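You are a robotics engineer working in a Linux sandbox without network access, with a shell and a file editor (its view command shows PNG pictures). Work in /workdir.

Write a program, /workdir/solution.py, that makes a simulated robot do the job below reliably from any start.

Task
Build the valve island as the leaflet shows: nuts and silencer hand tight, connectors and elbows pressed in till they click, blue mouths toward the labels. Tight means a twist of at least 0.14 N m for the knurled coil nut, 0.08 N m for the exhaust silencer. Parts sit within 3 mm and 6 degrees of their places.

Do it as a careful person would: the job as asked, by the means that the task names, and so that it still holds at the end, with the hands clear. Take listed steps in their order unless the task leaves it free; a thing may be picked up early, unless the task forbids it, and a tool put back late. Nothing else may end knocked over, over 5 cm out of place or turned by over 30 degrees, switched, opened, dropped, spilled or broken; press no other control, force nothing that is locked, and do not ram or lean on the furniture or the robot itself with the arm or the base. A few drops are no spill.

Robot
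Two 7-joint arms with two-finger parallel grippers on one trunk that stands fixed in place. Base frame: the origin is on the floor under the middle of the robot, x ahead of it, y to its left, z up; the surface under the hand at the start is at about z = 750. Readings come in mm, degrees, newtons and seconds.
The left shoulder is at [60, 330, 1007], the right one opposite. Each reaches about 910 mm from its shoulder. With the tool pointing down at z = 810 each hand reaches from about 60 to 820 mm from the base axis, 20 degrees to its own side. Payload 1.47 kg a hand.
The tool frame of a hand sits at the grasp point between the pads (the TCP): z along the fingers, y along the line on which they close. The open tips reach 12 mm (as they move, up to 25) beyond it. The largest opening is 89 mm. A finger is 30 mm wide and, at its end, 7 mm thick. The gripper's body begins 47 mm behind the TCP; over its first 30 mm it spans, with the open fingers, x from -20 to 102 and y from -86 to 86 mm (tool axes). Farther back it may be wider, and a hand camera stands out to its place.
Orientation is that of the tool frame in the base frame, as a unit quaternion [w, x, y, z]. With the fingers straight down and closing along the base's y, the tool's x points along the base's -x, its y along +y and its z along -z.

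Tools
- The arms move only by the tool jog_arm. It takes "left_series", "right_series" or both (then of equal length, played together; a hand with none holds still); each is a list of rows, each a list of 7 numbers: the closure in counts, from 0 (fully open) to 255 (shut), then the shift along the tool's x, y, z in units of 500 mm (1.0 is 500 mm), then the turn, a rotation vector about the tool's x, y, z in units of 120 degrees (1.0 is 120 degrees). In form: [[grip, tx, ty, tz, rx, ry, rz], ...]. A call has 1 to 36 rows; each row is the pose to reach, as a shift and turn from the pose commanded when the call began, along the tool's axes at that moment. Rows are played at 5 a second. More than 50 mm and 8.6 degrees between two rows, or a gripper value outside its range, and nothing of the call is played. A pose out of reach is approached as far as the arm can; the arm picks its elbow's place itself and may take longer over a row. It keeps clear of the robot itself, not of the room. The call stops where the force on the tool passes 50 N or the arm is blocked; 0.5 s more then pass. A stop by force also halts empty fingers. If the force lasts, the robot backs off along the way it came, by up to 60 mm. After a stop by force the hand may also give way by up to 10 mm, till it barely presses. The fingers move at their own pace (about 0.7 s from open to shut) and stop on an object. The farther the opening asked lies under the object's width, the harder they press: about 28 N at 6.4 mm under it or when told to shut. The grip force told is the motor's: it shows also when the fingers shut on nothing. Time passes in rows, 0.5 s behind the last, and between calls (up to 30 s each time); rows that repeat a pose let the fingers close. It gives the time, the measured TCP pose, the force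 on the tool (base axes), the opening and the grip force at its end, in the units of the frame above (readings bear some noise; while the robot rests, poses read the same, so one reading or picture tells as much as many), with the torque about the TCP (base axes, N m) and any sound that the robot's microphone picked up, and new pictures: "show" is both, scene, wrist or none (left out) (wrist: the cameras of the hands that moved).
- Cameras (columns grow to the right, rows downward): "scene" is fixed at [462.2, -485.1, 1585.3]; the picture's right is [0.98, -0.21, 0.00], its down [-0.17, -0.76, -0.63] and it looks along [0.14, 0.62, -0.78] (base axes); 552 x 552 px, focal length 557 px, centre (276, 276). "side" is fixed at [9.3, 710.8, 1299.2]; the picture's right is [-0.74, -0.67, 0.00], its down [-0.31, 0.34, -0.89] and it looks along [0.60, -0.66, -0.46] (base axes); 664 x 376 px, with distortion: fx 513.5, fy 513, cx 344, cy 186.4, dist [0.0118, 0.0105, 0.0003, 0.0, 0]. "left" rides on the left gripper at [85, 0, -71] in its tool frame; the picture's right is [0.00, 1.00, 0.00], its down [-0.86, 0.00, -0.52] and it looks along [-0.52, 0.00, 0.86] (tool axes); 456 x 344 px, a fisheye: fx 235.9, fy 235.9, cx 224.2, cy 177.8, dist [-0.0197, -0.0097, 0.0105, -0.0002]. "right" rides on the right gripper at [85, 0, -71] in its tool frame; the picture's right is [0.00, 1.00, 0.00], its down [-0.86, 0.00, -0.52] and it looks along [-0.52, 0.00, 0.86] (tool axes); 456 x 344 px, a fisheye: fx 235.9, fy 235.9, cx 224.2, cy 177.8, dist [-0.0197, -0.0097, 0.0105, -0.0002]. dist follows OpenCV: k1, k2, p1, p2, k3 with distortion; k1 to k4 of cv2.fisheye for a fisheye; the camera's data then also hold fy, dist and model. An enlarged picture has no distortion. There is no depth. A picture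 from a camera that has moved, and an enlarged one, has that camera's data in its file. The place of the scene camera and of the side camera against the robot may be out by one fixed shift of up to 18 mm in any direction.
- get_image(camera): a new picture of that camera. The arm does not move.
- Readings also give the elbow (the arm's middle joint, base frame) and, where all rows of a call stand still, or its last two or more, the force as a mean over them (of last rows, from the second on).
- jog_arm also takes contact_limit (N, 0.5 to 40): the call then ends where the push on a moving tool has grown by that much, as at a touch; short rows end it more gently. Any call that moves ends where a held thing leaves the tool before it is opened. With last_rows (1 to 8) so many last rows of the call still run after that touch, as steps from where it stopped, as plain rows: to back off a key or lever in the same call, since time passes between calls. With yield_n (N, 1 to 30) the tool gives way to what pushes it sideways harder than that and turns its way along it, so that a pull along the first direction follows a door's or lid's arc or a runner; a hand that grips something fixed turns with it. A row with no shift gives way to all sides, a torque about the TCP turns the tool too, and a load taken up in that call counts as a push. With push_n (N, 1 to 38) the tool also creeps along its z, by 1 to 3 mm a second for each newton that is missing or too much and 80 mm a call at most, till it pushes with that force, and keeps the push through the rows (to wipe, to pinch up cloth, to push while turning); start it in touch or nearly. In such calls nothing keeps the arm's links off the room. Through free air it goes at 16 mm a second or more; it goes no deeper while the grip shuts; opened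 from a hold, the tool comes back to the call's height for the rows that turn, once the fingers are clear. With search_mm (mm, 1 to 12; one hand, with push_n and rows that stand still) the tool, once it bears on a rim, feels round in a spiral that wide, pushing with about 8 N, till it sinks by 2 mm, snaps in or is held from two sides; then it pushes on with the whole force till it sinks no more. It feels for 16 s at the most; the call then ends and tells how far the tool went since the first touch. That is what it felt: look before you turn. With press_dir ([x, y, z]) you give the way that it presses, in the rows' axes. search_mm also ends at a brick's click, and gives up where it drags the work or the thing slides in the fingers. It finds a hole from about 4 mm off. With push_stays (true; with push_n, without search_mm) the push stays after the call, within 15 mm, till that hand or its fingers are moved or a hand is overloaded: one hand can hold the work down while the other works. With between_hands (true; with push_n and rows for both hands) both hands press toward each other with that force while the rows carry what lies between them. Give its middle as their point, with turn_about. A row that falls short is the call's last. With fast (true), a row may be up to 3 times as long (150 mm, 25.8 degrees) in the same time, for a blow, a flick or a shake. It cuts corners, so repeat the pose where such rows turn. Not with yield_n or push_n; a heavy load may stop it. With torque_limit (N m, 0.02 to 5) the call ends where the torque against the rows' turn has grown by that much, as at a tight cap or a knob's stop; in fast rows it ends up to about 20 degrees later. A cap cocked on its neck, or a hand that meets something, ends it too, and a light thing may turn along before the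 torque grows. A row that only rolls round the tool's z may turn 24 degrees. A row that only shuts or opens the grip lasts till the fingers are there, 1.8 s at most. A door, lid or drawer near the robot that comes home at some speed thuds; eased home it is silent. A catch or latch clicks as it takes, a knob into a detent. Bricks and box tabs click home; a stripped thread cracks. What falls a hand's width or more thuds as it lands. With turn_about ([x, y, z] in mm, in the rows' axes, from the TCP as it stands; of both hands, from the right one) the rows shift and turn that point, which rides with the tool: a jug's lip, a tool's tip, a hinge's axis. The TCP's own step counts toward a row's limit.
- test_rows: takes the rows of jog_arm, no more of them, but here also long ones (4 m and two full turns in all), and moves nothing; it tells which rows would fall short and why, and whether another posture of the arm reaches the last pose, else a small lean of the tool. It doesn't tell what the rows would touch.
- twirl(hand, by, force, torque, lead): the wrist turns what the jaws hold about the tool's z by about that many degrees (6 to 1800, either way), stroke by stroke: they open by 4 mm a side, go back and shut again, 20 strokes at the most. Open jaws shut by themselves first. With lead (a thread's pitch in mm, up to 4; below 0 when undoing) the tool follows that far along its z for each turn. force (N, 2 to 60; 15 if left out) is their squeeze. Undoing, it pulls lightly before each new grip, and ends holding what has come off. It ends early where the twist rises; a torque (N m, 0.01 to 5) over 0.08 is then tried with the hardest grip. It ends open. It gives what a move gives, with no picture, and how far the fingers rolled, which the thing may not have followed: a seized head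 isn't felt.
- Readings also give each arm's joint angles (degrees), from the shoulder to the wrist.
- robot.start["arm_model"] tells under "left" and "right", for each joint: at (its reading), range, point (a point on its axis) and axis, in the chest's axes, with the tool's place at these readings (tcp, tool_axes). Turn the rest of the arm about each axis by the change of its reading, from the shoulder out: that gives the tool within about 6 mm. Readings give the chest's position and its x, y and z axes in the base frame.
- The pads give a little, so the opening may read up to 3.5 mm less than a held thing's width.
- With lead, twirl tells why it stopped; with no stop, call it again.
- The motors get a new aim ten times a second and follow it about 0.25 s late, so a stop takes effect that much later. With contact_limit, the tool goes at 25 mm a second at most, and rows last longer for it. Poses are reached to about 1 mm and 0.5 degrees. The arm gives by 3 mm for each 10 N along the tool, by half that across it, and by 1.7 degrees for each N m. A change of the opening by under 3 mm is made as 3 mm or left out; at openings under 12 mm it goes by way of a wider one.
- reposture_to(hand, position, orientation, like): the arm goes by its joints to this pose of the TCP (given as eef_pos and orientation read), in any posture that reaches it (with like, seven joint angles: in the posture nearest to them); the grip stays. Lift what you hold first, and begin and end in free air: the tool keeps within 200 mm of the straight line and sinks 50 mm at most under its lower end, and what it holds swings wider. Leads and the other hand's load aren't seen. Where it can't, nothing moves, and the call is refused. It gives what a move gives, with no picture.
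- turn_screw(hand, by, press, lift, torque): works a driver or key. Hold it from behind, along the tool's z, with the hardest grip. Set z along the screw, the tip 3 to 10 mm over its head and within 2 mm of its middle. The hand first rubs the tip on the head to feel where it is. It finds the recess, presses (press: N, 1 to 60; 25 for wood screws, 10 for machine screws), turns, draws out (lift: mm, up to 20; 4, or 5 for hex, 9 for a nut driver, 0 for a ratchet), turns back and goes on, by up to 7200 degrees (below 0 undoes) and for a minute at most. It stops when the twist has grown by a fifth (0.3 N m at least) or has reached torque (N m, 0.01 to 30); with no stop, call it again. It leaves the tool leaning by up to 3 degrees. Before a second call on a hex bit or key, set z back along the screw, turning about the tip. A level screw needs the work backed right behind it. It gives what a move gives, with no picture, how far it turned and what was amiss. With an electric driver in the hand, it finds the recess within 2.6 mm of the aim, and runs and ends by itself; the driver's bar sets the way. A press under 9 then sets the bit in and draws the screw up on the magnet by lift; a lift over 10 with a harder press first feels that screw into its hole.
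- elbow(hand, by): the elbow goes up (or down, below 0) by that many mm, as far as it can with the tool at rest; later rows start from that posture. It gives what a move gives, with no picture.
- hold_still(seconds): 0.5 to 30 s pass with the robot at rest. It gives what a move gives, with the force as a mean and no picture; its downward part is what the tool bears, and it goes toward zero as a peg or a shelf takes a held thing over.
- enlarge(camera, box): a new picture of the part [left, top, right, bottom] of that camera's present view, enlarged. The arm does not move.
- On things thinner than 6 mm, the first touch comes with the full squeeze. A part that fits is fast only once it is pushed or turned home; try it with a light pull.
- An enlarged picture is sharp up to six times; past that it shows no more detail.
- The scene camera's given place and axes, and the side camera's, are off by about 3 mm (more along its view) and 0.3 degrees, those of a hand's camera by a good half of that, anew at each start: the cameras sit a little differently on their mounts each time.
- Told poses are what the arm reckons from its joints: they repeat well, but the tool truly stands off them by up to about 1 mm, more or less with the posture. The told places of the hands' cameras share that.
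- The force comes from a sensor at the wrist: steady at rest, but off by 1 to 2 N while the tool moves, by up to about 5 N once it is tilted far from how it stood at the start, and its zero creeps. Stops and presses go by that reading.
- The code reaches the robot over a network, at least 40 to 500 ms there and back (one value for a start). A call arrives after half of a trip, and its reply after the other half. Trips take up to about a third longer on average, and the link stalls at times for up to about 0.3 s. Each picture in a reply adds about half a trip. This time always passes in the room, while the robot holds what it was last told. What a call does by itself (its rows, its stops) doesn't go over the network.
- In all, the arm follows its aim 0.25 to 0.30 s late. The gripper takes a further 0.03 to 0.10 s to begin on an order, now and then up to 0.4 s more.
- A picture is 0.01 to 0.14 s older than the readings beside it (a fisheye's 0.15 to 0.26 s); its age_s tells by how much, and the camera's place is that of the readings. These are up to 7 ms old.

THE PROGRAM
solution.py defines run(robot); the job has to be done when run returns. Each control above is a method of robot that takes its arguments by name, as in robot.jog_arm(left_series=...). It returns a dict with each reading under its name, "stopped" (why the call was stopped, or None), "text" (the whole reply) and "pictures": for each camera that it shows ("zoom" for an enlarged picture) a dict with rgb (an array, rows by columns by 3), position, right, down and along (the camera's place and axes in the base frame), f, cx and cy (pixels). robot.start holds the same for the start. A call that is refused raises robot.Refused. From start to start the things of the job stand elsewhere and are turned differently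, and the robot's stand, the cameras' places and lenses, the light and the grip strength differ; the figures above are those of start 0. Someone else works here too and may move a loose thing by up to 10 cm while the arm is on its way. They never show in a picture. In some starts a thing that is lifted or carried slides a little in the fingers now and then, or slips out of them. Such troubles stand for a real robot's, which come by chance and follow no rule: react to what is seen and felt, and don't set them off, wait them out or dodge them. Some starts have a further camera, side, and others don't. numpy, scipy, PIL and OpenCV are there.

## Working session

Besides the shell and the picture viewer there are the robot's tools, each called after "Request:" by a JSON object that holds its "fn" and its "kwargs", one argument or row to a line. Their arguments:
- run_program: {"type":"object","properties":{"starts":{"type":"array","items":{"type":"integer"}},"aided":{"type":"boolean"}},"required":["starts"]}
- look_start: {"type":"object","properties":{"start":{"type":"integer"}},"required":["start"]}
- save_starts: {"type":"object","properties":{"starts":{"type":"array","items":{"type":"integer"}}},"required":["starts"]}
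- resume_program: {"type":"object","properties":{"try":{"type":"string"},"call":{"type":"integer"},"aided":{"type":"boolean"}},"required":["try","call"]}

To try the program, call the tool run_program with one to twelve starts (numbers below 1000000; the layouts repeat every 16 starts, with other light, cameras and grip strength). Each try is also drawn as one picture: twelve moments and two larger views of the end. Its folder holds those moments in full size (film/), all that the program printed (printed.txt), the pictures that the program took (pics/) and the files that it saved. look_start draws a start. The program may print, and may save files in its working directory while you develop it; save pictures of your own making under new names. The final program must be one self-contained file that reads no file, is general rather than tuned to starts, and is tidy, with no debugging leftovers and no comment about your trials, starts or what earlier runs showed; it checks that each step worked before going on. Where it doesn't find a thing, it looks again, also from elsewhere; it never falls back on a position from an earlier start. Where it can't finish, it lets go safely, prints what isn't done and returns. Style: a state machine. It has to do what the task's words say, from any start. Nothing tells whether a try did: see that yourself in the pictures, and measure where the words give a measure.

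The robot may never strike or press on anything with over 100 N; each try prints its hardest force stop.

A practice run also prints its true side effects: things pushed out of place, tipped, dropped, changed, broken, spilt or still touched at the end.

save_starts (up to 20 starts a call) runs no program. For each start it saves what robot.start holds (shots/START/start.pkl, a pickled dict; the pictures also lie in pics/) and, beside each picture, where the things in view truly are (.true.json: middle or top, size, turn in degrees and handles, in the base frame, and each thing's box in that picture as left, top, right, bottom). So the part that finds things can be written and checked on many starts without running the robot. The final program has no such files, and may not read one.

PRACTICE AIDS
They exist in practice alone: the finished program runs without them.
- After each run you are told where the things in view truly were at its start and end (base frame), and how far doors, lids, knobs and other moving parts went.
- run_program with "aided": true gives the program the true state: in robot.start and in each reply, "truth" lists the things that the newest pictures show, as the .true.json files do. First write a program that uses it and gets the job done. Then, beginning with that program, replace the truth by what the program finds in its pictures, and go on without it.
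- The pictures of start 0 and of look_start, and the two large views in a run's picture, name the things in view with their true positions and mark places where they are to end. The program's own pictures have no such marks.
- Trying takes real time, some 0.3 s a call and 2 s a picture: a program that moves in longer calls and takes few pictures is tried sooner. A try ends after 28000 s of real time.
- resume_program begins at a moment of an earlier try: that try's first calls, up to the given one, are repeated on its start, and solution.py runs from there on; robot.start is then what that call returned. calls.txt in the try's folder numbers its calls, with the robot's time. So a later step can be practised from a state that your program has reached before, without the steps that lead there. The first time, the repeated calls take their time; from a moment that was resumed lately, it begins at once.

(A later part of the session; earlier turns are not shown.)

```bash
cd /workdir; for r in 110 97; do echo == $r; n=$(grep -n "COLLAR" runs/045_start$r/log.txt | head -1 | cut -d: -f1); sed -n "$((n-3)),$((n+22))p" runs/045_start$r/log.txt | cut -c1-250; done; for r in 110 136 97; do echo == $r; grep -B3 "SETBACK" runs/045_start$r/log.txt | grep -o " w[0-9.]*/2[0-9.]*" | tr '\n' ' '; echo; grep "^grasp.*nut" runs/045_start$r/log.txt | cut -c1-130 | head -8; done; grep "COLLAR\|^grasp.*nut" runs/045_start167/log.txt | cut -c1-200
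```

```text
== 110
reach t344 cpu63 left nut [637.5  21.8 756.5] up[0. 0. 1.] -> seat [512.7  61.4 812. ] pen0 
    #170 jog l t346 r2 [512.1 -73.4 866. ] F[-0.1, 0.3, -0.2] M-0.01 w29.9/0.1 J[41, 32, 1, 90, 0, 58, 42]  
    #171 rep l t347 r2 [637.   21.5 836.6] F[-0.5, 0.3, -0.4] M0.01 w29.9/0.0 J[28, 44, 0, 75, 0, 61, 66]  
    COLLAR #173 reach real False said True TRUTH [637.0, 21.0, 756.0] yaw 120.0 tilt 0 z [750.0, 763.0] vs [636.9  21.7 756.5]
reach t348 cpu63 left nut [636.   21.  756.5] up[-0. -0. -1.] -> table [500.  253.5 767.1] pen0 
    #174 jog l t351 r2 [637.5  22.  837. ] F[0.0, 0.4, -0.5] M0.0 w29.9/0.1 J[28, 44, 0, 75, 0, 61, 66]  
    #175 rep l t352 r3 [639.9  36.5 840. ] F[0.4, 0.1, -0.4] M-0.01 w29.9/0.0 J[16, 41, 2, 83, 34, 57, 76]  
grasp t354 cpu65 left nut [636.1  19.8 756.5] up[-0. -0. -1.] -> table [500.  253.5 767.1] pen0 TRUTH [637.0, 21.0, 756.0] yaw 120.0 tilt 0 z [750.0, 763.0] vs [636.1  19.8 756.5]
    #178 jog l t357 r3 [639.8  35.4 824.2] F[0.5, 0.1, -0.3] M-0.03 w29.9/0.0 J[16, 43, 3, 83, 34, 56, 75]  
    #179 jog l t360 r3 [639.5  35.4 779.5] F[0.5, 0.4, -0.2] M-0.01 w29.9/0.0 J[16, 47, 3, 83, 35, 52, 72] {'contact_limit': 5.0} 
    #180 jog l t361 r2 [639.6  35.4 779.7] F[0.5, 0.5, 0.1] M-0.02 w20.9/28.2 J[16, 47, 3, 83, 35, 52, 72]  
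    #181 jog l t363 r4 [639.9  35.6 797.8] F[0.3, 0.4, -0.4] M0.0 w20.9/27.4 J[16, 45, 3, 83, 35, 54, 73] {'contact_limit': 12} 
carry t363 cpu65  
    #182 jog l t365 r4 [639.9  35.8 959.6] F[0.4, 0.2, -0.6] M-0.02 w20.9/27.9 J[16, 34, 2, 75, 31, 71, 84]  
    #183 rep l t368 r5 [499.8 237.6 833.3] F[0.2, 0.2, -0.8] M-0.09 w20.5/28.0 J[37, 33, -3, 107, -44, 85, 147]  
align t368 cpu65  
    TRUTH [500.0, 261.0, 818.0] yaw 179.0 tilt 90 z [804.0, 833.0] vs [499.9 260.6 817.3] goal [500.  253.5 767.1] -90.0
lower t370 cpu66  
    #186 jog l t371 r2 [499.9 236.6 797.7] F[0.0, 0.4, -0.6] M-0.1 w20.5/28.0 J[37, 38, -3, 106, -44, 82, 149]  
    #187 jog l t375 r7 [499.9 236.9 778.7] F[0.1, 0.4, -0.5] M-0.09 w20.5/27.8 J[37, 40, -4, 105, -45, 81, 150] {'contact_limit': 5.0} 
    height -4.5 off [-0.1  0.1]
INJECT state {'forced': True, 'reversed': 0, 'caught': 0, 'at': array([500. , 260. , 760.1])}
release t375 cpu66  
    #188 jog l t377 r2 [499.9 236.9 778.7] F[-0.3, 0.4, -0.5] M-0.15 w29.5/0.0 J[37, 40, -4, 105, -45, 81, 150]  
    #189 jog l t378 r2 [500.  236.8 828. ] F[0.2, 0.6, -0.7] M-0.08 w29.5/0.1 J[38, 34, -4, 107, -44, 85, 147]  
choose t378 cpu66  
== 97
reach t263 cpu35 left nut [620.8 143.8 756.5] up[0. 0. 1.] -> seat [512.4  62.1 812. ] pen0 
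    #153 jog l t264 r2 [513.3 -72.9 865.6] F[0.2, 0.6, -0.7] M0.0 w30.3/0.0 J[43, 32, -1, 90, 1, 58, 41]  
    #154 rep l t266 r3 [621.1 143.7 836.6] F[0.2, 0.4, -0.8] M-0.01 w30.3/0.1 J[18, 31, 0, 96, 0, 53, 67]  
    COLLAR #156 reach real False said True TRUTH [621.0, 144.0, 756.0] yaw 4.0 tilt 0 z [750.0, 763.0] vs [621.4 144.5 756.5]
reach t268 cpu36 left nut [620.6 143.7 756.5] up[-0. -0. -1.] -> table [560.  253.5 767.1] pen0 
    #157 jog l t270 r3 [620.9 143.5 836.7] F[0.1, 0.6, -0.7] M0.0 w30.3/0.0 J[18, 31, 0, 96, 0, 53, 67]  
    #158 rep l t272 r2 [628.2 157.3 839.8] F[0.3, 0.6, -0.5] M-0.01 w30.3/0.2 J[6, 40, 2, 84, 28, 70, 57]  
grasp t273 cpu37 left nut [619.9 142.4 756.5] up[-0. -0. -1.] -> table [560.  253.5 767.1] pen0 TRUTH [621.0, 144.0, 756.0] yaw 4.0 tilt 0 z [750.0, 763.0] vs [619.9 142.4 756.5]
    #161 jog l t275 r3 [627.8 156.2 824.6] F[0.4, 0.4, -0.7] M-0.01 w30.3/0.0 J[6, 42, 2, 83, 28, 70, 55]  
    #162 jog l t278 r4 [627.8 156.5 779.5] F[0.5, 0.6, -0.7] M-0.01 w30.3/0.0 J[6, 46, 2, 84, 28, 66, 53] {'contact_limit': 5.0} 
    #163 jog l t279 r2 [627.8 156.5 779.6] F[0.3, 0.6, -0.5] M0.0 w20.4/27.5 J[6, 46, 2, 84, 28, 66, 53]  
    #164 jog l t281 r3 [628.2 156.2 797.7] F[0.5, 0.5, -0.7] M-0.02 w20.4/27.9 J[6, 44, 2, 83, 28, 67, 54] {'contact_limit': 12} 
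carry t281 cpu37  
    #165 jog l t282 r2 [627.5 157.  859.8] F[0.3, 0.4, -0.7] M-0.01 w20.4/27.7 J[5, 39, 2, 82, 27, 74, 57]  
    #166 rep l t285 r7 [559.4 236.6 832.9] F[-0.1, 0.2, -0.9] M-0.01 w20.4/28.3 J[34, 41, -4, 94, -46, 87, 142]  
align t285 cpu37  
    TRUTH [559.0, 260.0, 819.0] yaw 1.0 tilt 90 z [805.0, 834.0] vs [559.7 260.  816.9] goal [560.  253.5 767.1] -90.0
lower t286 cpu37  
    #169 jog l t288 r2 [559.6 237.6 798. ] F[0.1, 0.1, -0.9] M0.01 w20.4/28.1 J[34, 45, -4, 93, -46, 85, 144]  
    #170 jog l t292 r6 [560.  237.4 778.4] F[0.2, 0.2, -0.9] M0.02 w20.4/27.7 J[34, 48, -4, 92, -46, 84, 145] {'contact_limit': 5.0} 
    height -4.9 off [0.  0.5]
INJECT state {'forced': True, 'reversed': 0, 'caught': 0, 'at': array([560. , 260. , 760.1])}
release t292 cpu37  
    #171 jog l t293 r2 [560.  237.4 778.5] F[0.3, 0.1, -0.7] M0.04 w28.9/0.0 J[34, 48, -4, 92, -46, 84, 145]  
    #172 jog l t295 r2 [559.8 237.1 828.4] F[0.1, 0.4, -0.9] M0.0 w28.9/0.1 J[35, 42, -4, 93, -46, 87, 142]  
choose t295 cpu37  
== 110
 w0.0/22.2  w0.0/22.9  w0.0/22.3  w0.0/21.8  w0.0/22.3  w0.0/22.5  w0.0/21.7  w0.0/21.8  w0.0/21.6  w0.0/23.1  w0.0/22.2  w0.0/23.0 
grasp t354 cpu65 left nut [636.1  19.8 756.5] up[-0. -0. -1.] -> table [500.  253.5 767.1] pen0 TRUTH [637.0, 21.0, 756.0] yaw 120
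grasp t394 cpu67 left nut [499.8 258.6 760.1] up[1. 0. 0.] -> table [480. 300. 757.] pen0 TRUTH [500.0, 258.0, 761.0] yaw 180.0 ti
grasp t428 cpu69 left nut [480.8 301.9 756.5] up[-0. -0. -1.] -> table [480.  273.5 767.1] pen0 TRUTH [481.0, 301.0, 756.0] yaw -1
grasp t540 cpu89 left nut [481.7 297.5 756.5] up[-0. -0. -1.] -> table [480.  273.5 767.1] pen0 TRUTH [482.0, 296.0, 756.0] yaw -1
grasp t651 cpu108 left nut [482.  286.6 756.5] up[-0. -0. -1.] -> table [503.2 205.6 767.1] pen0 TRUTH [483.0, 288.0, 756.0] yaw -
grasp t762 cpu129 left nut [483.8 293.2 756.5] up[-0. -0. -1.] -> table [503.2 205.6 767.1] pen0 
grasp t867 cpu147 left nut [485.3 298.6 756.5] up[-0. -0. -1.] -> table [480.  273.5 767.1] pen0 TRUTH [485.0, 298.0, 756.0] yaw -
grasp t975 cpu166 left nut [487.9 288.2 756.5] up[-0. -0. -1.] -> table [503.2 185.6 767.1] pen0 TRUTH [488.0, 289.0, 756.0] yaw -
== 136
 w0.0/21.8  w0.0/22.3  w0.0/22.1  w0.0/21.6  w0.0/21.9  w0.0/21.9  w0.0/22.0  w0.0/22.2  w0.0/21.9  w0.0/23.4  w0.0/22.2  w0.0/22.7 
grasp t290 cpu41 left nut [ 372.7 -103.6  756.5] up[-0. -0. -1.] -> table [480.  193.5 767.1] pen0 TRUTH [373.0, -101.0, 756.0] ya
grasp t387 cpu57 right nut [ 326.1 -127.8  756.5] up[-0. -0. -1.] -> table [ 363.2 -105.6  767.1] pen0 TRUTH [325.0, -126.0, 756.0
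grasp t426 cpu59 right nut [ 359.  -105.6  760.1] up[1. 0. 0.] -> table [ 360. -100.  757.] pen0 TRUTH [358.0, -105.0, 761.0] yaw 
grasp t459 cpu61 right nut [ 362.  -100.8  756.5] up[-0. -0. -1.] -> table [ 363.2 -105.6  767.1] pen0 TRUTH [363.0, -101.0, 756.0
grasp t567 cpu82 left nut [ 366.4 -102.   756.5] up[-0. -0. -1.] -> table [480.  193.5 767.1] pen0 TRUTH [365.0, -103.0, 756.0] ya
grasp t669 cpu99 left nut [ 367.1 -108.1  756.5] up[-0. -0. -1.] -> table [480.  193.5 767.1] pen0 TRUTH [366.0, -109.0, 756.0] ya
grasp t775 cpu123 right nut [ 366.9 -116.   756.5] up[-0. -0. -1.] -> table [ 363.2 -105.6  767.1] pen0 TRUTH [367.0, -116.0, 756.
grasp t879 cpu138 left nut [ 373.2 -117.8  756.5] up[-0. -0. -1.] -> table [480.  193.5 767.1] pen0 TRUTH [372.0, -118.0, 756.0] y
== 97
 w0.0/22.2  w0.0/23.1  w0.0/22.1  w0.0/22.1 
grasp t273 cpu37 left nut [619.9 142.4 756.5] up[-0. -0. -1.] -> table [560.  253.5 767.1] pen0 TRUTH [621.0, 144.0, 756.0] yaw 4.
grasp t311 cpu39 left nut [560.  256.9 760.1] up[1. 0. 0.] -> table [500. 260. 757.] pen0 TRUTH [560.0, 258.0, 761.0] yaw 0.0 tilt
grasp t342 cpu41 left nut [499.5 260.  756.5] up[-0. -0. -1.] -> table [500.  293.5 767.1] pen0 TRUTH [500.0, 260.0, 756.0] yaw -3
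grasp t435 cpu52 left nut [503.7 251.2 756.5] up[-0. -0. -1.] -> table [500.  273.5 767.1] pen0 TRUTH [504.0, 251.0, 756.0] yaw -3
grasp t526 cpu64 left nut [555.4 263.2 756.5] up[-0. -0. -1.] -> table [503.2 205.6 767.1] pen0 TRUTH [556.0, 265.0, 756.0] yaw -2
grasp t616 cpu74 left nut [559.1 267.  756.5] up[-0. -0. -1.] -> table [503.2 205.6 767.1] pen0 TRUTH [559.0, 268.0, 756.0] yaw -2
grasp t704 cpu83 left nut [689.7 147.7 756.5] up[0. 0. 1.] -> seat [512.4  62.1 812. ] pen0 TRUTH [690.0, 147.0, 756.0] yaw 162.0 
    COLLAR #218 reach real False said False TRUTH [430.0, -13.0, 756.0] yaw 2.0 tilt 0 z [750.0, 763.0] vs [430.3 -14.3 756.5]
grasp t406 cpu48 left nut [430.3 -14.3 756.5] up[0. 0. 1.] -> seat [562.9  61.6 812. ] pen0 TRUTH [430.0, -13.0, 756.0] yaw 2.0 tilt 0 z [750.0, 763.0] vs [430.3 -14.3 756.5]
    COLLAR #227 measure_hold real False said False TRUTH [562.0, 62.0, 847.0] yaw 50.0 tilt 0 z [840.0, 853.0] vs [562.2  61.2 846.5]
    COLLAR #279 reach real False said False TRUTH [535.0, 282.0, 756.0] yaw -152.0 tilt 0 z [750.0, 763.0] vs [535.8 280.8 756.5]
grasp t524 cpu50 left nut [535.8 280.8 756.5] up[0. 0. 1.] -> seat [562.1  16.5 812. ] pen0 TRUTH [535.0, 282.0, 756.0] yaw -152.0 tilt 0 z [750.0, 763.0] vs [535.8 280.8 756.5]
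    COLLAR #288 measure_hold real False said False TRUTH [561.0, 18.0, 847.0] yaw 178.0 tilt 1 z [840.0, 854.0] vs [562.1  16.8 847. ]
    COLLAR #340 reach real False said False TRUTH [606.0, 345.0, 756.0] yaw 33.0 tilt 0 z [750.0, 763.0] vs [606.9 345.  756.5]
grasp t645 cpu52 left nut [606.9 345.  756.5] up[0. 0. 1.] -> seat [562.2 -28.5 812. ] pen0 TRUTH [606.0, 345.0, 756.0] yaw 33.0 tilt 0 z [750.0, 763.0] vs [606.9 345.  756.5]
    COLLAR #349 measure_hold real False said False TRUTH [561.0, -27.0, 847.0] yaw 3.0 tilt 0 z [840.0, 853.0] vs [561.8 -28.7 846.6]
    COLLAR #401 reach real False said False TRUTH [758.0, 55.0, 756.0] yaw 5.0 tilt 0 z [750.0, 763.0] vs [758.6  53.7 756.5]
grasp t766 cpu55 left nut [758.6  53.7 756.5] up[0. 0. 1.] -> table [420. -60. 750.] pen84 TRUTH [758.0, 55.0, 756.0] yaw 5.0 tilt 0 z [750.0, 763.0] vs [758.6  53.7 756.5]
    COLLAR #418 reach real False said False TRUTH [420.0, -59.0, 756.0] yaw -66.0 tilt 0 z [750.0, 763.0] vs [420.5 -60.4 756.5]
grasp t795 cpu56 left nut [420.5 -60.4 756.5] up[0. 0. 1.] -> seat [562.2 -73.9 812. ] pen0 TRUTH [420.0, -59.0, 756.0] yaw -66.0 tilt 0 z [750.0, 763.0] vs [420.5 -60.4 756.5]
    COLLAR #426 measure_hold real False said False TRUTH [562.0, -73.0, 847.0] yaw -35.0 tilt 0 z [841.0, 854.0] vs [562.1 -74.9 846.8]
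```

```bash
cd /workdir; wc -l src/*; cat src/f_plan.py
```

```text
  112 src/a_geo.py
  242 src/b_shapes.py
  235 src/c_vision.py
  337 src/d_world.py
  144 src/e_arm.py
  351 src/f_plan.py
  534 src/g_job.py
 1955 total


# ------------------------------------------------------------------------------------------ planning

APPROACH = 60.0


def box_points(boxes, spacing):
    """Points on the surfaces of the boxes."""
    clouds = []
    for box in boxes:
        axes = [np.linspace(low, high, int((high - low) / spacing) + 2) for low, high in box]
        points = np.array(list(product(*axes)))
        clouds.append(points[((points == points.min(0)) | (points == points.max(0))).any(1)])
    return np.concatenate(clouds)


@lru_cache
def finger_points(opening):
    boxes = finger_boxes(opening)
    return box_points(boxes[:3] + boxes[5:8], 4)


@lru_cache
def hand_points(opening):
    boxes = finger_boxes(opening)
    return box_points(boxes[3:5] + boxes[8:] + HAND_BOXES, 13)


class Room:
    """The free space over the table, from a height map."""

    def __init__(self, heights):
        self.heights, self.maps = heights, {}

    def clear(self, points, aside, above):
        """For each set of points, whether they all keep these distances from everything."""
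        if aside not in self.maps:
            self.maps[aside] = cv2.dilate(self.heights, np.ones((2 * round(aside / CELL) + 1,) * 2, np.uint8))
        return (points[..., 2] > self.maps[aside][cells_of(points)] + above).all(-1)

    def takes_hand(self, tools, grasp, margin=2):
        """For each pose of the tool, whether there is room for the hand and, given a margin, for its fingers."""
        free = self.clear(carry(tools, hand_points(grasp.opening)), 6, 5)
        for opening in () if margin is None else (grasp.width, grasp.opening):
            free[free] = self.clear(carry(tools[free], finger_points(opening)), margin, 0.4)
        return free

    def takes_arm(self, arm, joints):
        """For each posture, whether the links keep off the room and off the other arm, which is parked."""
        tools, points, _ = arm.kinematics.forward(joints)
        wrist, elbow = points[:, [5]], points[:, [3]]
        links = np.concatenate([carry(tools, [-100 * Z, -200 * Z, -245 * Z]), wrist + (elbow - wrist) * np.c_[0:1:5j]], 1)
        mirrored = links[..., :2] * (1, -1)
        apart = (norm(mirrored - arm.shoulder[:2]) > 240) & (norm(mirrored - arm.parked_hand[:2]) > 210)
        return self.clear(links[:, 1:], 54, 54) & apart.all(1)

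    def route(self, arm, joints, cloud):
        """The lowest way to the posture that keeps clear: how far to rise, the postures to pass, how far to sink."""
        levels = TABLE + np.array([50, 65, 80, 100, 130, 180, 240, 300])
        ends = []
        for pose, near in ((arm.aim, arm.joints), (arm.kinematics.forward(joints)[0][0], joints)):
            rises = np.unique(np.maximum(levels - carry(pose, cloud)[:, 2].min(), 0))
            poses = np.array([shift(z=rise) @ pose for rise in rises])
            postures, reached = arm.postures(poses, near, easy=False)
            ends.append(list(compress(zip(rises, postures), reached & self.clear(carry(poses, cloud), 12, 12))))
        pairs = sorted(product(*ends), key=lambda pair: pair[0][0] + pair[1][0])
        for shrug, ((rise, first), (sink, last)) in product((0, 7, 15), pairs):
            raised = np.eye(7)[1] * -shrug
            stops = [first + raised, last + raised, last] if shrug else [last]
            way = np.concatenate([np.linspace(start, end, int(abs(end - start).max() // 2) + 4)
                                  for start, end in zip([first] + stops, stops)])
            if self.takes_arm(arm, way).all() and self.clear(carry(arm.kinematics.forward(way)[0], cloud), 12, 12).all():
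                return rise, stops, sink
        return None


@dataclass(eq=False)
class Grasp:
    tool: np.ndarray      # the tool's pose in the part's frame
    width: float
    then_up: np.ndarray   # the side of the part that is up when it is set down
    penalty: float = 0.0
    gap: float = 4.0      # between the part and each open finger
    skew: float = 0.0     # the hand comes down turned by this much, and the part turns as the jaws shut

    @property
    def opening(self):
        return round(self.width + 2 * self.gap + abs(self.skew) / 2)


@dataclass(eq=False)
class Transfer:
    """One way of a part in a hand: from where it lies to its seat, to a hole of the strip, or to the table."""
    arm: Arm
    part: Part
    grasp: Grasp
    held: np.ndarray      # the part's pose in the tool's frame
    pick: np.ndarray      # the tool's pose
    joints: np.ndarray
    cost: float
    place: str = None     # "seat", "hole" or "table"; "aside" where a finger only pushes the part
    goal: np.ndarray = None
    goal_joints: np.ndarray = None

    @property
    def entry(self):
        """How far over its goal the part may first meet something."""
        return {"seat": self.part.kind.entry, "hole": self.part.kind.sink, "table": 0}[self.place]

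    @property
    def hover(self):
        """The height over its goal from which the part is aimed; over the table it clears what may lie there."""
        return self.entry + (50 if self.place == "table" else 20)

    def tool_over_goal(self, height):
        return shift(z=height) @ self.goal @ inv(self.held)

    def flip_nut(self):
        """Notes that the nut in the fingers is the other way up than it was taken to be."""
        self.part, self.held = Part(NUT, self.part.pose @ NUT_FLIP), self.held @ NUT_FLIP
        self.grasp = replace(self.grasp, tool=NUT_FLIP @ self.grasp.tool)

    def settled(self):
        """The part as it comes to rest when it is let go at the goal."""
        kind = self.part.kind
        floor = {"hole": STRIP_TOP - kind.depth, "table": TABLE}[self.place]
        return Part(kind, shift(z=floor - carry(self.goal, kind.points)[:, 2].min()) @ self.goal)


def tool_at(tips, approach, camera_side, width):
    return frame_of(camera_side, np.cross(approach, camera_side), approach, tips - approach * finger_tip(width))


def cos_sin(angle):
    return np.cos(np.radians(angle)), np.sin(np.radians(angle))


def fitting_grasps(kind):
    """Grasps from above with which an upright part can be put on its seat."""
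    y, z, best = kind.hold
    width, grasps = kind.pinches[0][1], []
    for side, lean in product((best, -best) if kind.period == 360 else (best,), kind.leans):
        cos, sin = cos_sin(lean)
        grasps.append(Grasp(tool_at(np.array([0, y, z]), sin * Y - cos * Z, side * (cos * Y + sin * Z), width), width, Z,
                            200 * (side != best) + 15 * lean))
    return grasps


def tipping_grasps(kind, up):
    """Slanted grasps whose finger tips just clear the table both before and after a quarter turn of the part."""
    grasps = []
    sides = [Z] if not up[2] else [side for side in kind.rests if not side[2]]
    for then_up, (lean, camera, penalty) in product(sides, ((30, 1, 0), (60, -1, 60))):
        across, (cos, sin) = np.cross(up, then_up), cos_sin(lean)
        middle, width = kind.pinches[abs(across).argmax()]
        tips = (up * ((kind.points @ up).min() + 16 * sin) + across * (across @ middle)
                + then_up * ((kind.points @ then_up).min() + kind.sink * then_up[2] + 16 * cos))
        grasps.append(Grasp(tool_at(tips, -cos * up - sin * then_up, camera * (cos * then_up - sin * up), width),
                            width, then_up, penalty))
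    return grasps


def shifting_grasps(kind, up):
    """Grasps from above, across either level axis, that leave the part as it lies."""
    grasps = []
    floor, top = (kind.points @ up).min(), (kind.points @ up).max()
    for across, (middle, width) in zip((X, Y, Z), kind.pinches):
        along = np.cross(up, across)
        for lean, aside, higher, camera in product((0, -14, 14, -26, 26), (0, -4, 4, -8, 8), (0, 2.2, 4.8), (1, -1)):
            cos, sin = cos_sin(lean)
            approach = -cos * up - sin * along
            depth = up @ middle - max(floor + 1.8 + 13 * abs(sin), top - 22) - higher
            if along.any() and depth > 1.2 - 8 * abs(sin):
                tool = tool_at(middle + approach * depth / cos + along * aside, approach,
                               camera * (cos * along - sin * up), width)
                penalty = 3 * abs(lean) + 10 * abs(aside) + 20 * higher + 2 * width
                grasps += [Grasp(tool, width, up, penalty + 100 * (4 - gap) + 20 * abs(skew), gap, skew)
                           for gap, skew in product((4, 2.5), (0, -8, 8, -15, 15))]
    return grasps


def pushing_fingers(part, way):
    """Upright poses of the tool with one finger just behind the part, edge on or flat on, each with its opening."""
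    points, across = carry(part.pose, part.kind.points), np.cross(Z, way)
    behind, floor = ((part.middle - points) @ way).max() + 4, points[:, 2].min()
    for (camera, depth), opening, finger, aside, height in product(
            ((way, 16), (-way, 16), (across, 10), (-across, 10)), (0, 32, 88), (1, -1), (0, -3, 3),
            np.arange(floor + 2, part.middle[2] + 5, 2.5)):
        tips = (part.middle - way * (behind + depth) + across * aside) * (1, 1, 0) + height * Z
        tool = tool_at(tips, -Z, camera, opening) @ shift(y=finger * (opening / 2 + 3.5) * bool(opening))
        yield tool, Grasp(inv(part.pose) @ tool, opening, part.up, opening + 10 * (abs(aside) + height - floor), gap=0)


def strain(joints):
    """A cost for stretched, folded or twisted postures."""
    low, high = np.transpose([(-60, 55), (-90, 48), (-90, 90), (55, 145), (-55, 55), (30, 180), (-155, 155)])
    return 4 * abs(joints - joints.clip(low, high)).sum(1)


class Planner:
    """Finds the next transfer that brings a part nearer to the seat."""

    def __init__(self, world, arms, busy, seat, failed):
        self.world, self.arms, self.busy, self.seat, self.failed = world, arms, busy, seat, failed

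    def plan(self, parts):
        for way in (self.advance, self.shift_aside, self.clear_away, self.shove):
            for part in sorted(parts, key=lambda part: (-part.up[2], norm(part.middle - self.busy.pose[:3, 3]))):
                transfer = way(part, Room(self.world.heights(part)))
                if transfer:
                    return transfer
        return None

    def advance(self, part, room):
        """Fits an upright part, or turns one that isn't by a quarter."""
        if part.lodged:
            return None
        if part.up[2] > 0:
            return self.to_seat(self.picks(part, fitting_grasps(part.kind), room), room)
        return self.to_rest(self.picks(part, tipping_grasps(part.kind, part.up), room), room)

    def shift_aside(self, part, room, onward=True):
        """Lays a part where there is room to go on with it."""
        grasps = shifting_grasps(part.kind, part.up)
        return self.to_rest(self.picks(part, grasps, room) or self.picks(part, grasps, room, margin=0), room, onward)

    def clear_away(self, part, room):
        return self.shift_aside(part, room, onward=False)

    def shove(self, part, room):
        """Pushes a hemmed-in part with one finger to where it can be taken, if possible without a fall."""
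        core = carry(part.pose, part.kind.middle + 0.6 * part.kind.skin[0])
        grasps, floor = shifting_grasps(part.kind, part.up), carry(part.pose, part.kind.points)[:, 2].min()
        pushes, whole_room = [], Room(self.world.heights())
        for length, yaw in product((20, 35, 50, 70), yaws(360, 30)):
            way = (self.world.manifold @ yaw)[:3, 0]
            steps = np.array([shift(*way * step) for step in np.arange(5, length + 1, 5)])
            end = carry(steps[-1], part.middle)
            if room.clear(carry(steps, core), 0, -1).all() and self.world.table[cells_of(end)]:
                pushes.append((length + 40 * (room.heights[cells_of(end)] < floor - 15), way, steps))
        for _, way, steps in sorted(pushes, key=lambda push: push[0]):
            options = [(tool, grasp) for tool, grasp in pushing_fingers(part, way)
                       if whole_room.takes_hand(tool[None], grasp)[0] and room.takes_hand(steps @ tool, grasp).all()]
            picks, moved = self.starts(part, options, room), Part(part.kind, steps[-1] @ part.pose)
            if picks and (not part.level or self.picks(moved, grasps, room)):
                return replace(min(picks, key=lambda pick: pick.cost), place="aside", goal=moved.pose)
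        return None

    @staticmethod
    def workable(arm, tools, room):
        """The postures for these poses of the tool, and whether the arm can come down to each from above."""
        joints, good = arm.postures(tools)
        if good.any():
            good[good] = arm.postures(shift(z=APPROACH) @ tools[good], joints[good])[1] & room.takes_arm(arm, joints[good])
        return joints, good

    def picks(self, part, grasps, room, margin=2):
        """The best few ways to take the part, from the first batch of these grasps that has any."""
        spins = np.arange(0, 360, part.kind.period or 20) if part.up[2] else [0]
        grasps, batch = sorted(grasps, key=lambda grasp: grasp.penalty), 200 // len(spins)
        for first in range(0, len(grasps), batch):
            options = []
            for grasp in grasps[first:first + batch]:
                skewed = shift(*part.middle) @ turn(grasp.skew * Z) @ shift(*-part.middle) @ part.pose
                tools = skewed @ np.array([turn(spin * Z) for spin in spins]) @ grasp.tool
                tools = tools[abs(tools[:, 2, 1]) < 0.15]
                options += [(tool, grasp) for tool in tools[room.takes_hand(tools, grasp, margin)]]
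            picks = self.starts(part, options, room)
            if picks:
                return picks
        return []

    def starts(self, part, options, room):
        """For each arm, the best few of these pairs of a tool pose and a grasp that haven't failed before."""
        options = [option for option in options if not any(is_near(option[0], other, 5, 12) for other in self.failed)]
        picks = []
        for arm in self.arms if options else ():
            joints, good = self.workable(arm, np.array([tool for tool, _ in options]), room)
            costs = 0.5 * abs(joints - arm.joints).max(1) + strain(joints) + 40 * (arm is not self.busy)
            picks += sorted((Transfer(arm, part, grasp, inv(grasp.tool), tool, posture, cost + grasp.penalty)
                             for (tool, grasp), posture, cost in compress(zip(options, joints, costs), good)),
                            key=lambda pick: pick.cost)[:4]
        return picks

    def endings(self, pick, goals, place, room):
        """The transfers to those of the goals that the arm can reach."""
        tools = np.array(goals) @ inv(pick.held)
        free = room.takes_hand(tools, pick.grasp, None if place == "seat" else 2)
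        if not free.any():
            return []
        joints, good = self.workable(pick.arm, tools[free], room)
        costs = pick.cost + 0.5 * abs(joints - pick.joints).max(1) + strain(joints)
        if place == "seat" and pick.part.kind.turns:
            costs += 3 * abs(joints[:, 6] * pick.arm.screw_sense + 135)
        return [replace(pick, place=place, goal=goal, goal_joints=posture, cost=cost)
                for goal, posture, cost in compress(zip(compress(goals, free), joints, costs), good)]

    def to_seat(self, picks, room):
        transfers = []
        for pick in picks:
            goals = [self.seat @ yaw for yaw in yaws(360 if pick.part.kind.turns else 0, 20)]
            transfers += self.endings(pick, goals, "seat", room)
        return min(transfers, key=lambda transfer: transfer.cost, default=None)

    def to_rest(self, picks, room, onward=True):
        """The best transfer to a hole of the strip or a free spot; if asked, one from which the part can go on."""
        if not picks:
            return None
        part = picks[0].part
        kind, spots = part.kind, self.free_spots(part, room)
        holes = [self.world.strip @ shift(x, 0, -kind.sink) for x in kind.holes
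                 if room.clear(grid(carry(self.world.strip, x * X), 8, 2).reshape(-1, 3), 0, -1)]
        for first in range(0, len(spots), 4):
            transfers = []
            for pick in picks:
                if not (kind.holes and pick.grasp.then_up[2] > 0):
                    drop = max(-kind.sink, 0) * (pick.grasp.then_up[2] > part.up[2])
                    goals = [shift(*spot + drop * Z) @ yaw @ kind.resting(pick.grasp.then_up)
                             for spot in spots[first:first + 4] for yaw in yaws(360, 30)]
                    transfers += self.endings(pick, goals, "table", room)
                elif holes and first == 0:
                    transfers += self.endings(pick, [hole @ yaw for hole in holes for yaw in yaws(360, 15)], "hole", room)
            for transfer in sorted(transfers, key=lambda transfer: transfer.cost)[:12]:
                if not onward or self.advance(transfer.settled(), room):
                    return transfer
        return None

    def to_table(self, transfer):
        """A new ending for a part in the hand: a free spot, with the same side up as when it was taken."""
        room, part = Room(self.world.heights()), transfer.part
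        pick = replace(transfer, held=inv(transfer.grasp.tool), joints=transfer.arm.joints)
        for spot in self.free_spots(part, room):
            goals = [shift(*spot + 3 * Z) @ yaw @ part.kind.resting(part.up) for yaw in yaws(360, 30)]
            transfers = self.endings(pick, goals, "table", room)
            if transfers:
                return min(transfers, key=lambda transfer: transfer.cost)
        return None

    def free_spots(self, part, room):
        """Bare places of the table, well apart, the handiest first."""
        bare = np.uint8((room.heights <= TABLE) & self.world.table)
        space = cv2.distanceTransform(bare, cv2.DIST_L2, 5)[::10, ::10] * CELL
        spots, space = CELLS[::10, ::10][space > part.kind.radius + 22], space[space > part.kind.radius + 22]
        costs = (0.5 * norm(spots - part.middle) + 0.5 * norm(spots - self.seat[:3, 3]) + abs(spots[:, 0] - 490)
                 + 3 * np.maximum(80 - space, 0))
        chosen = []
        for spot in spots[costs.argsort()]:
            if len(chosen) < 16 and all(norm(spot - other) > 50 for other in chosen):
                chosen.append(spot)
        return chosen
```

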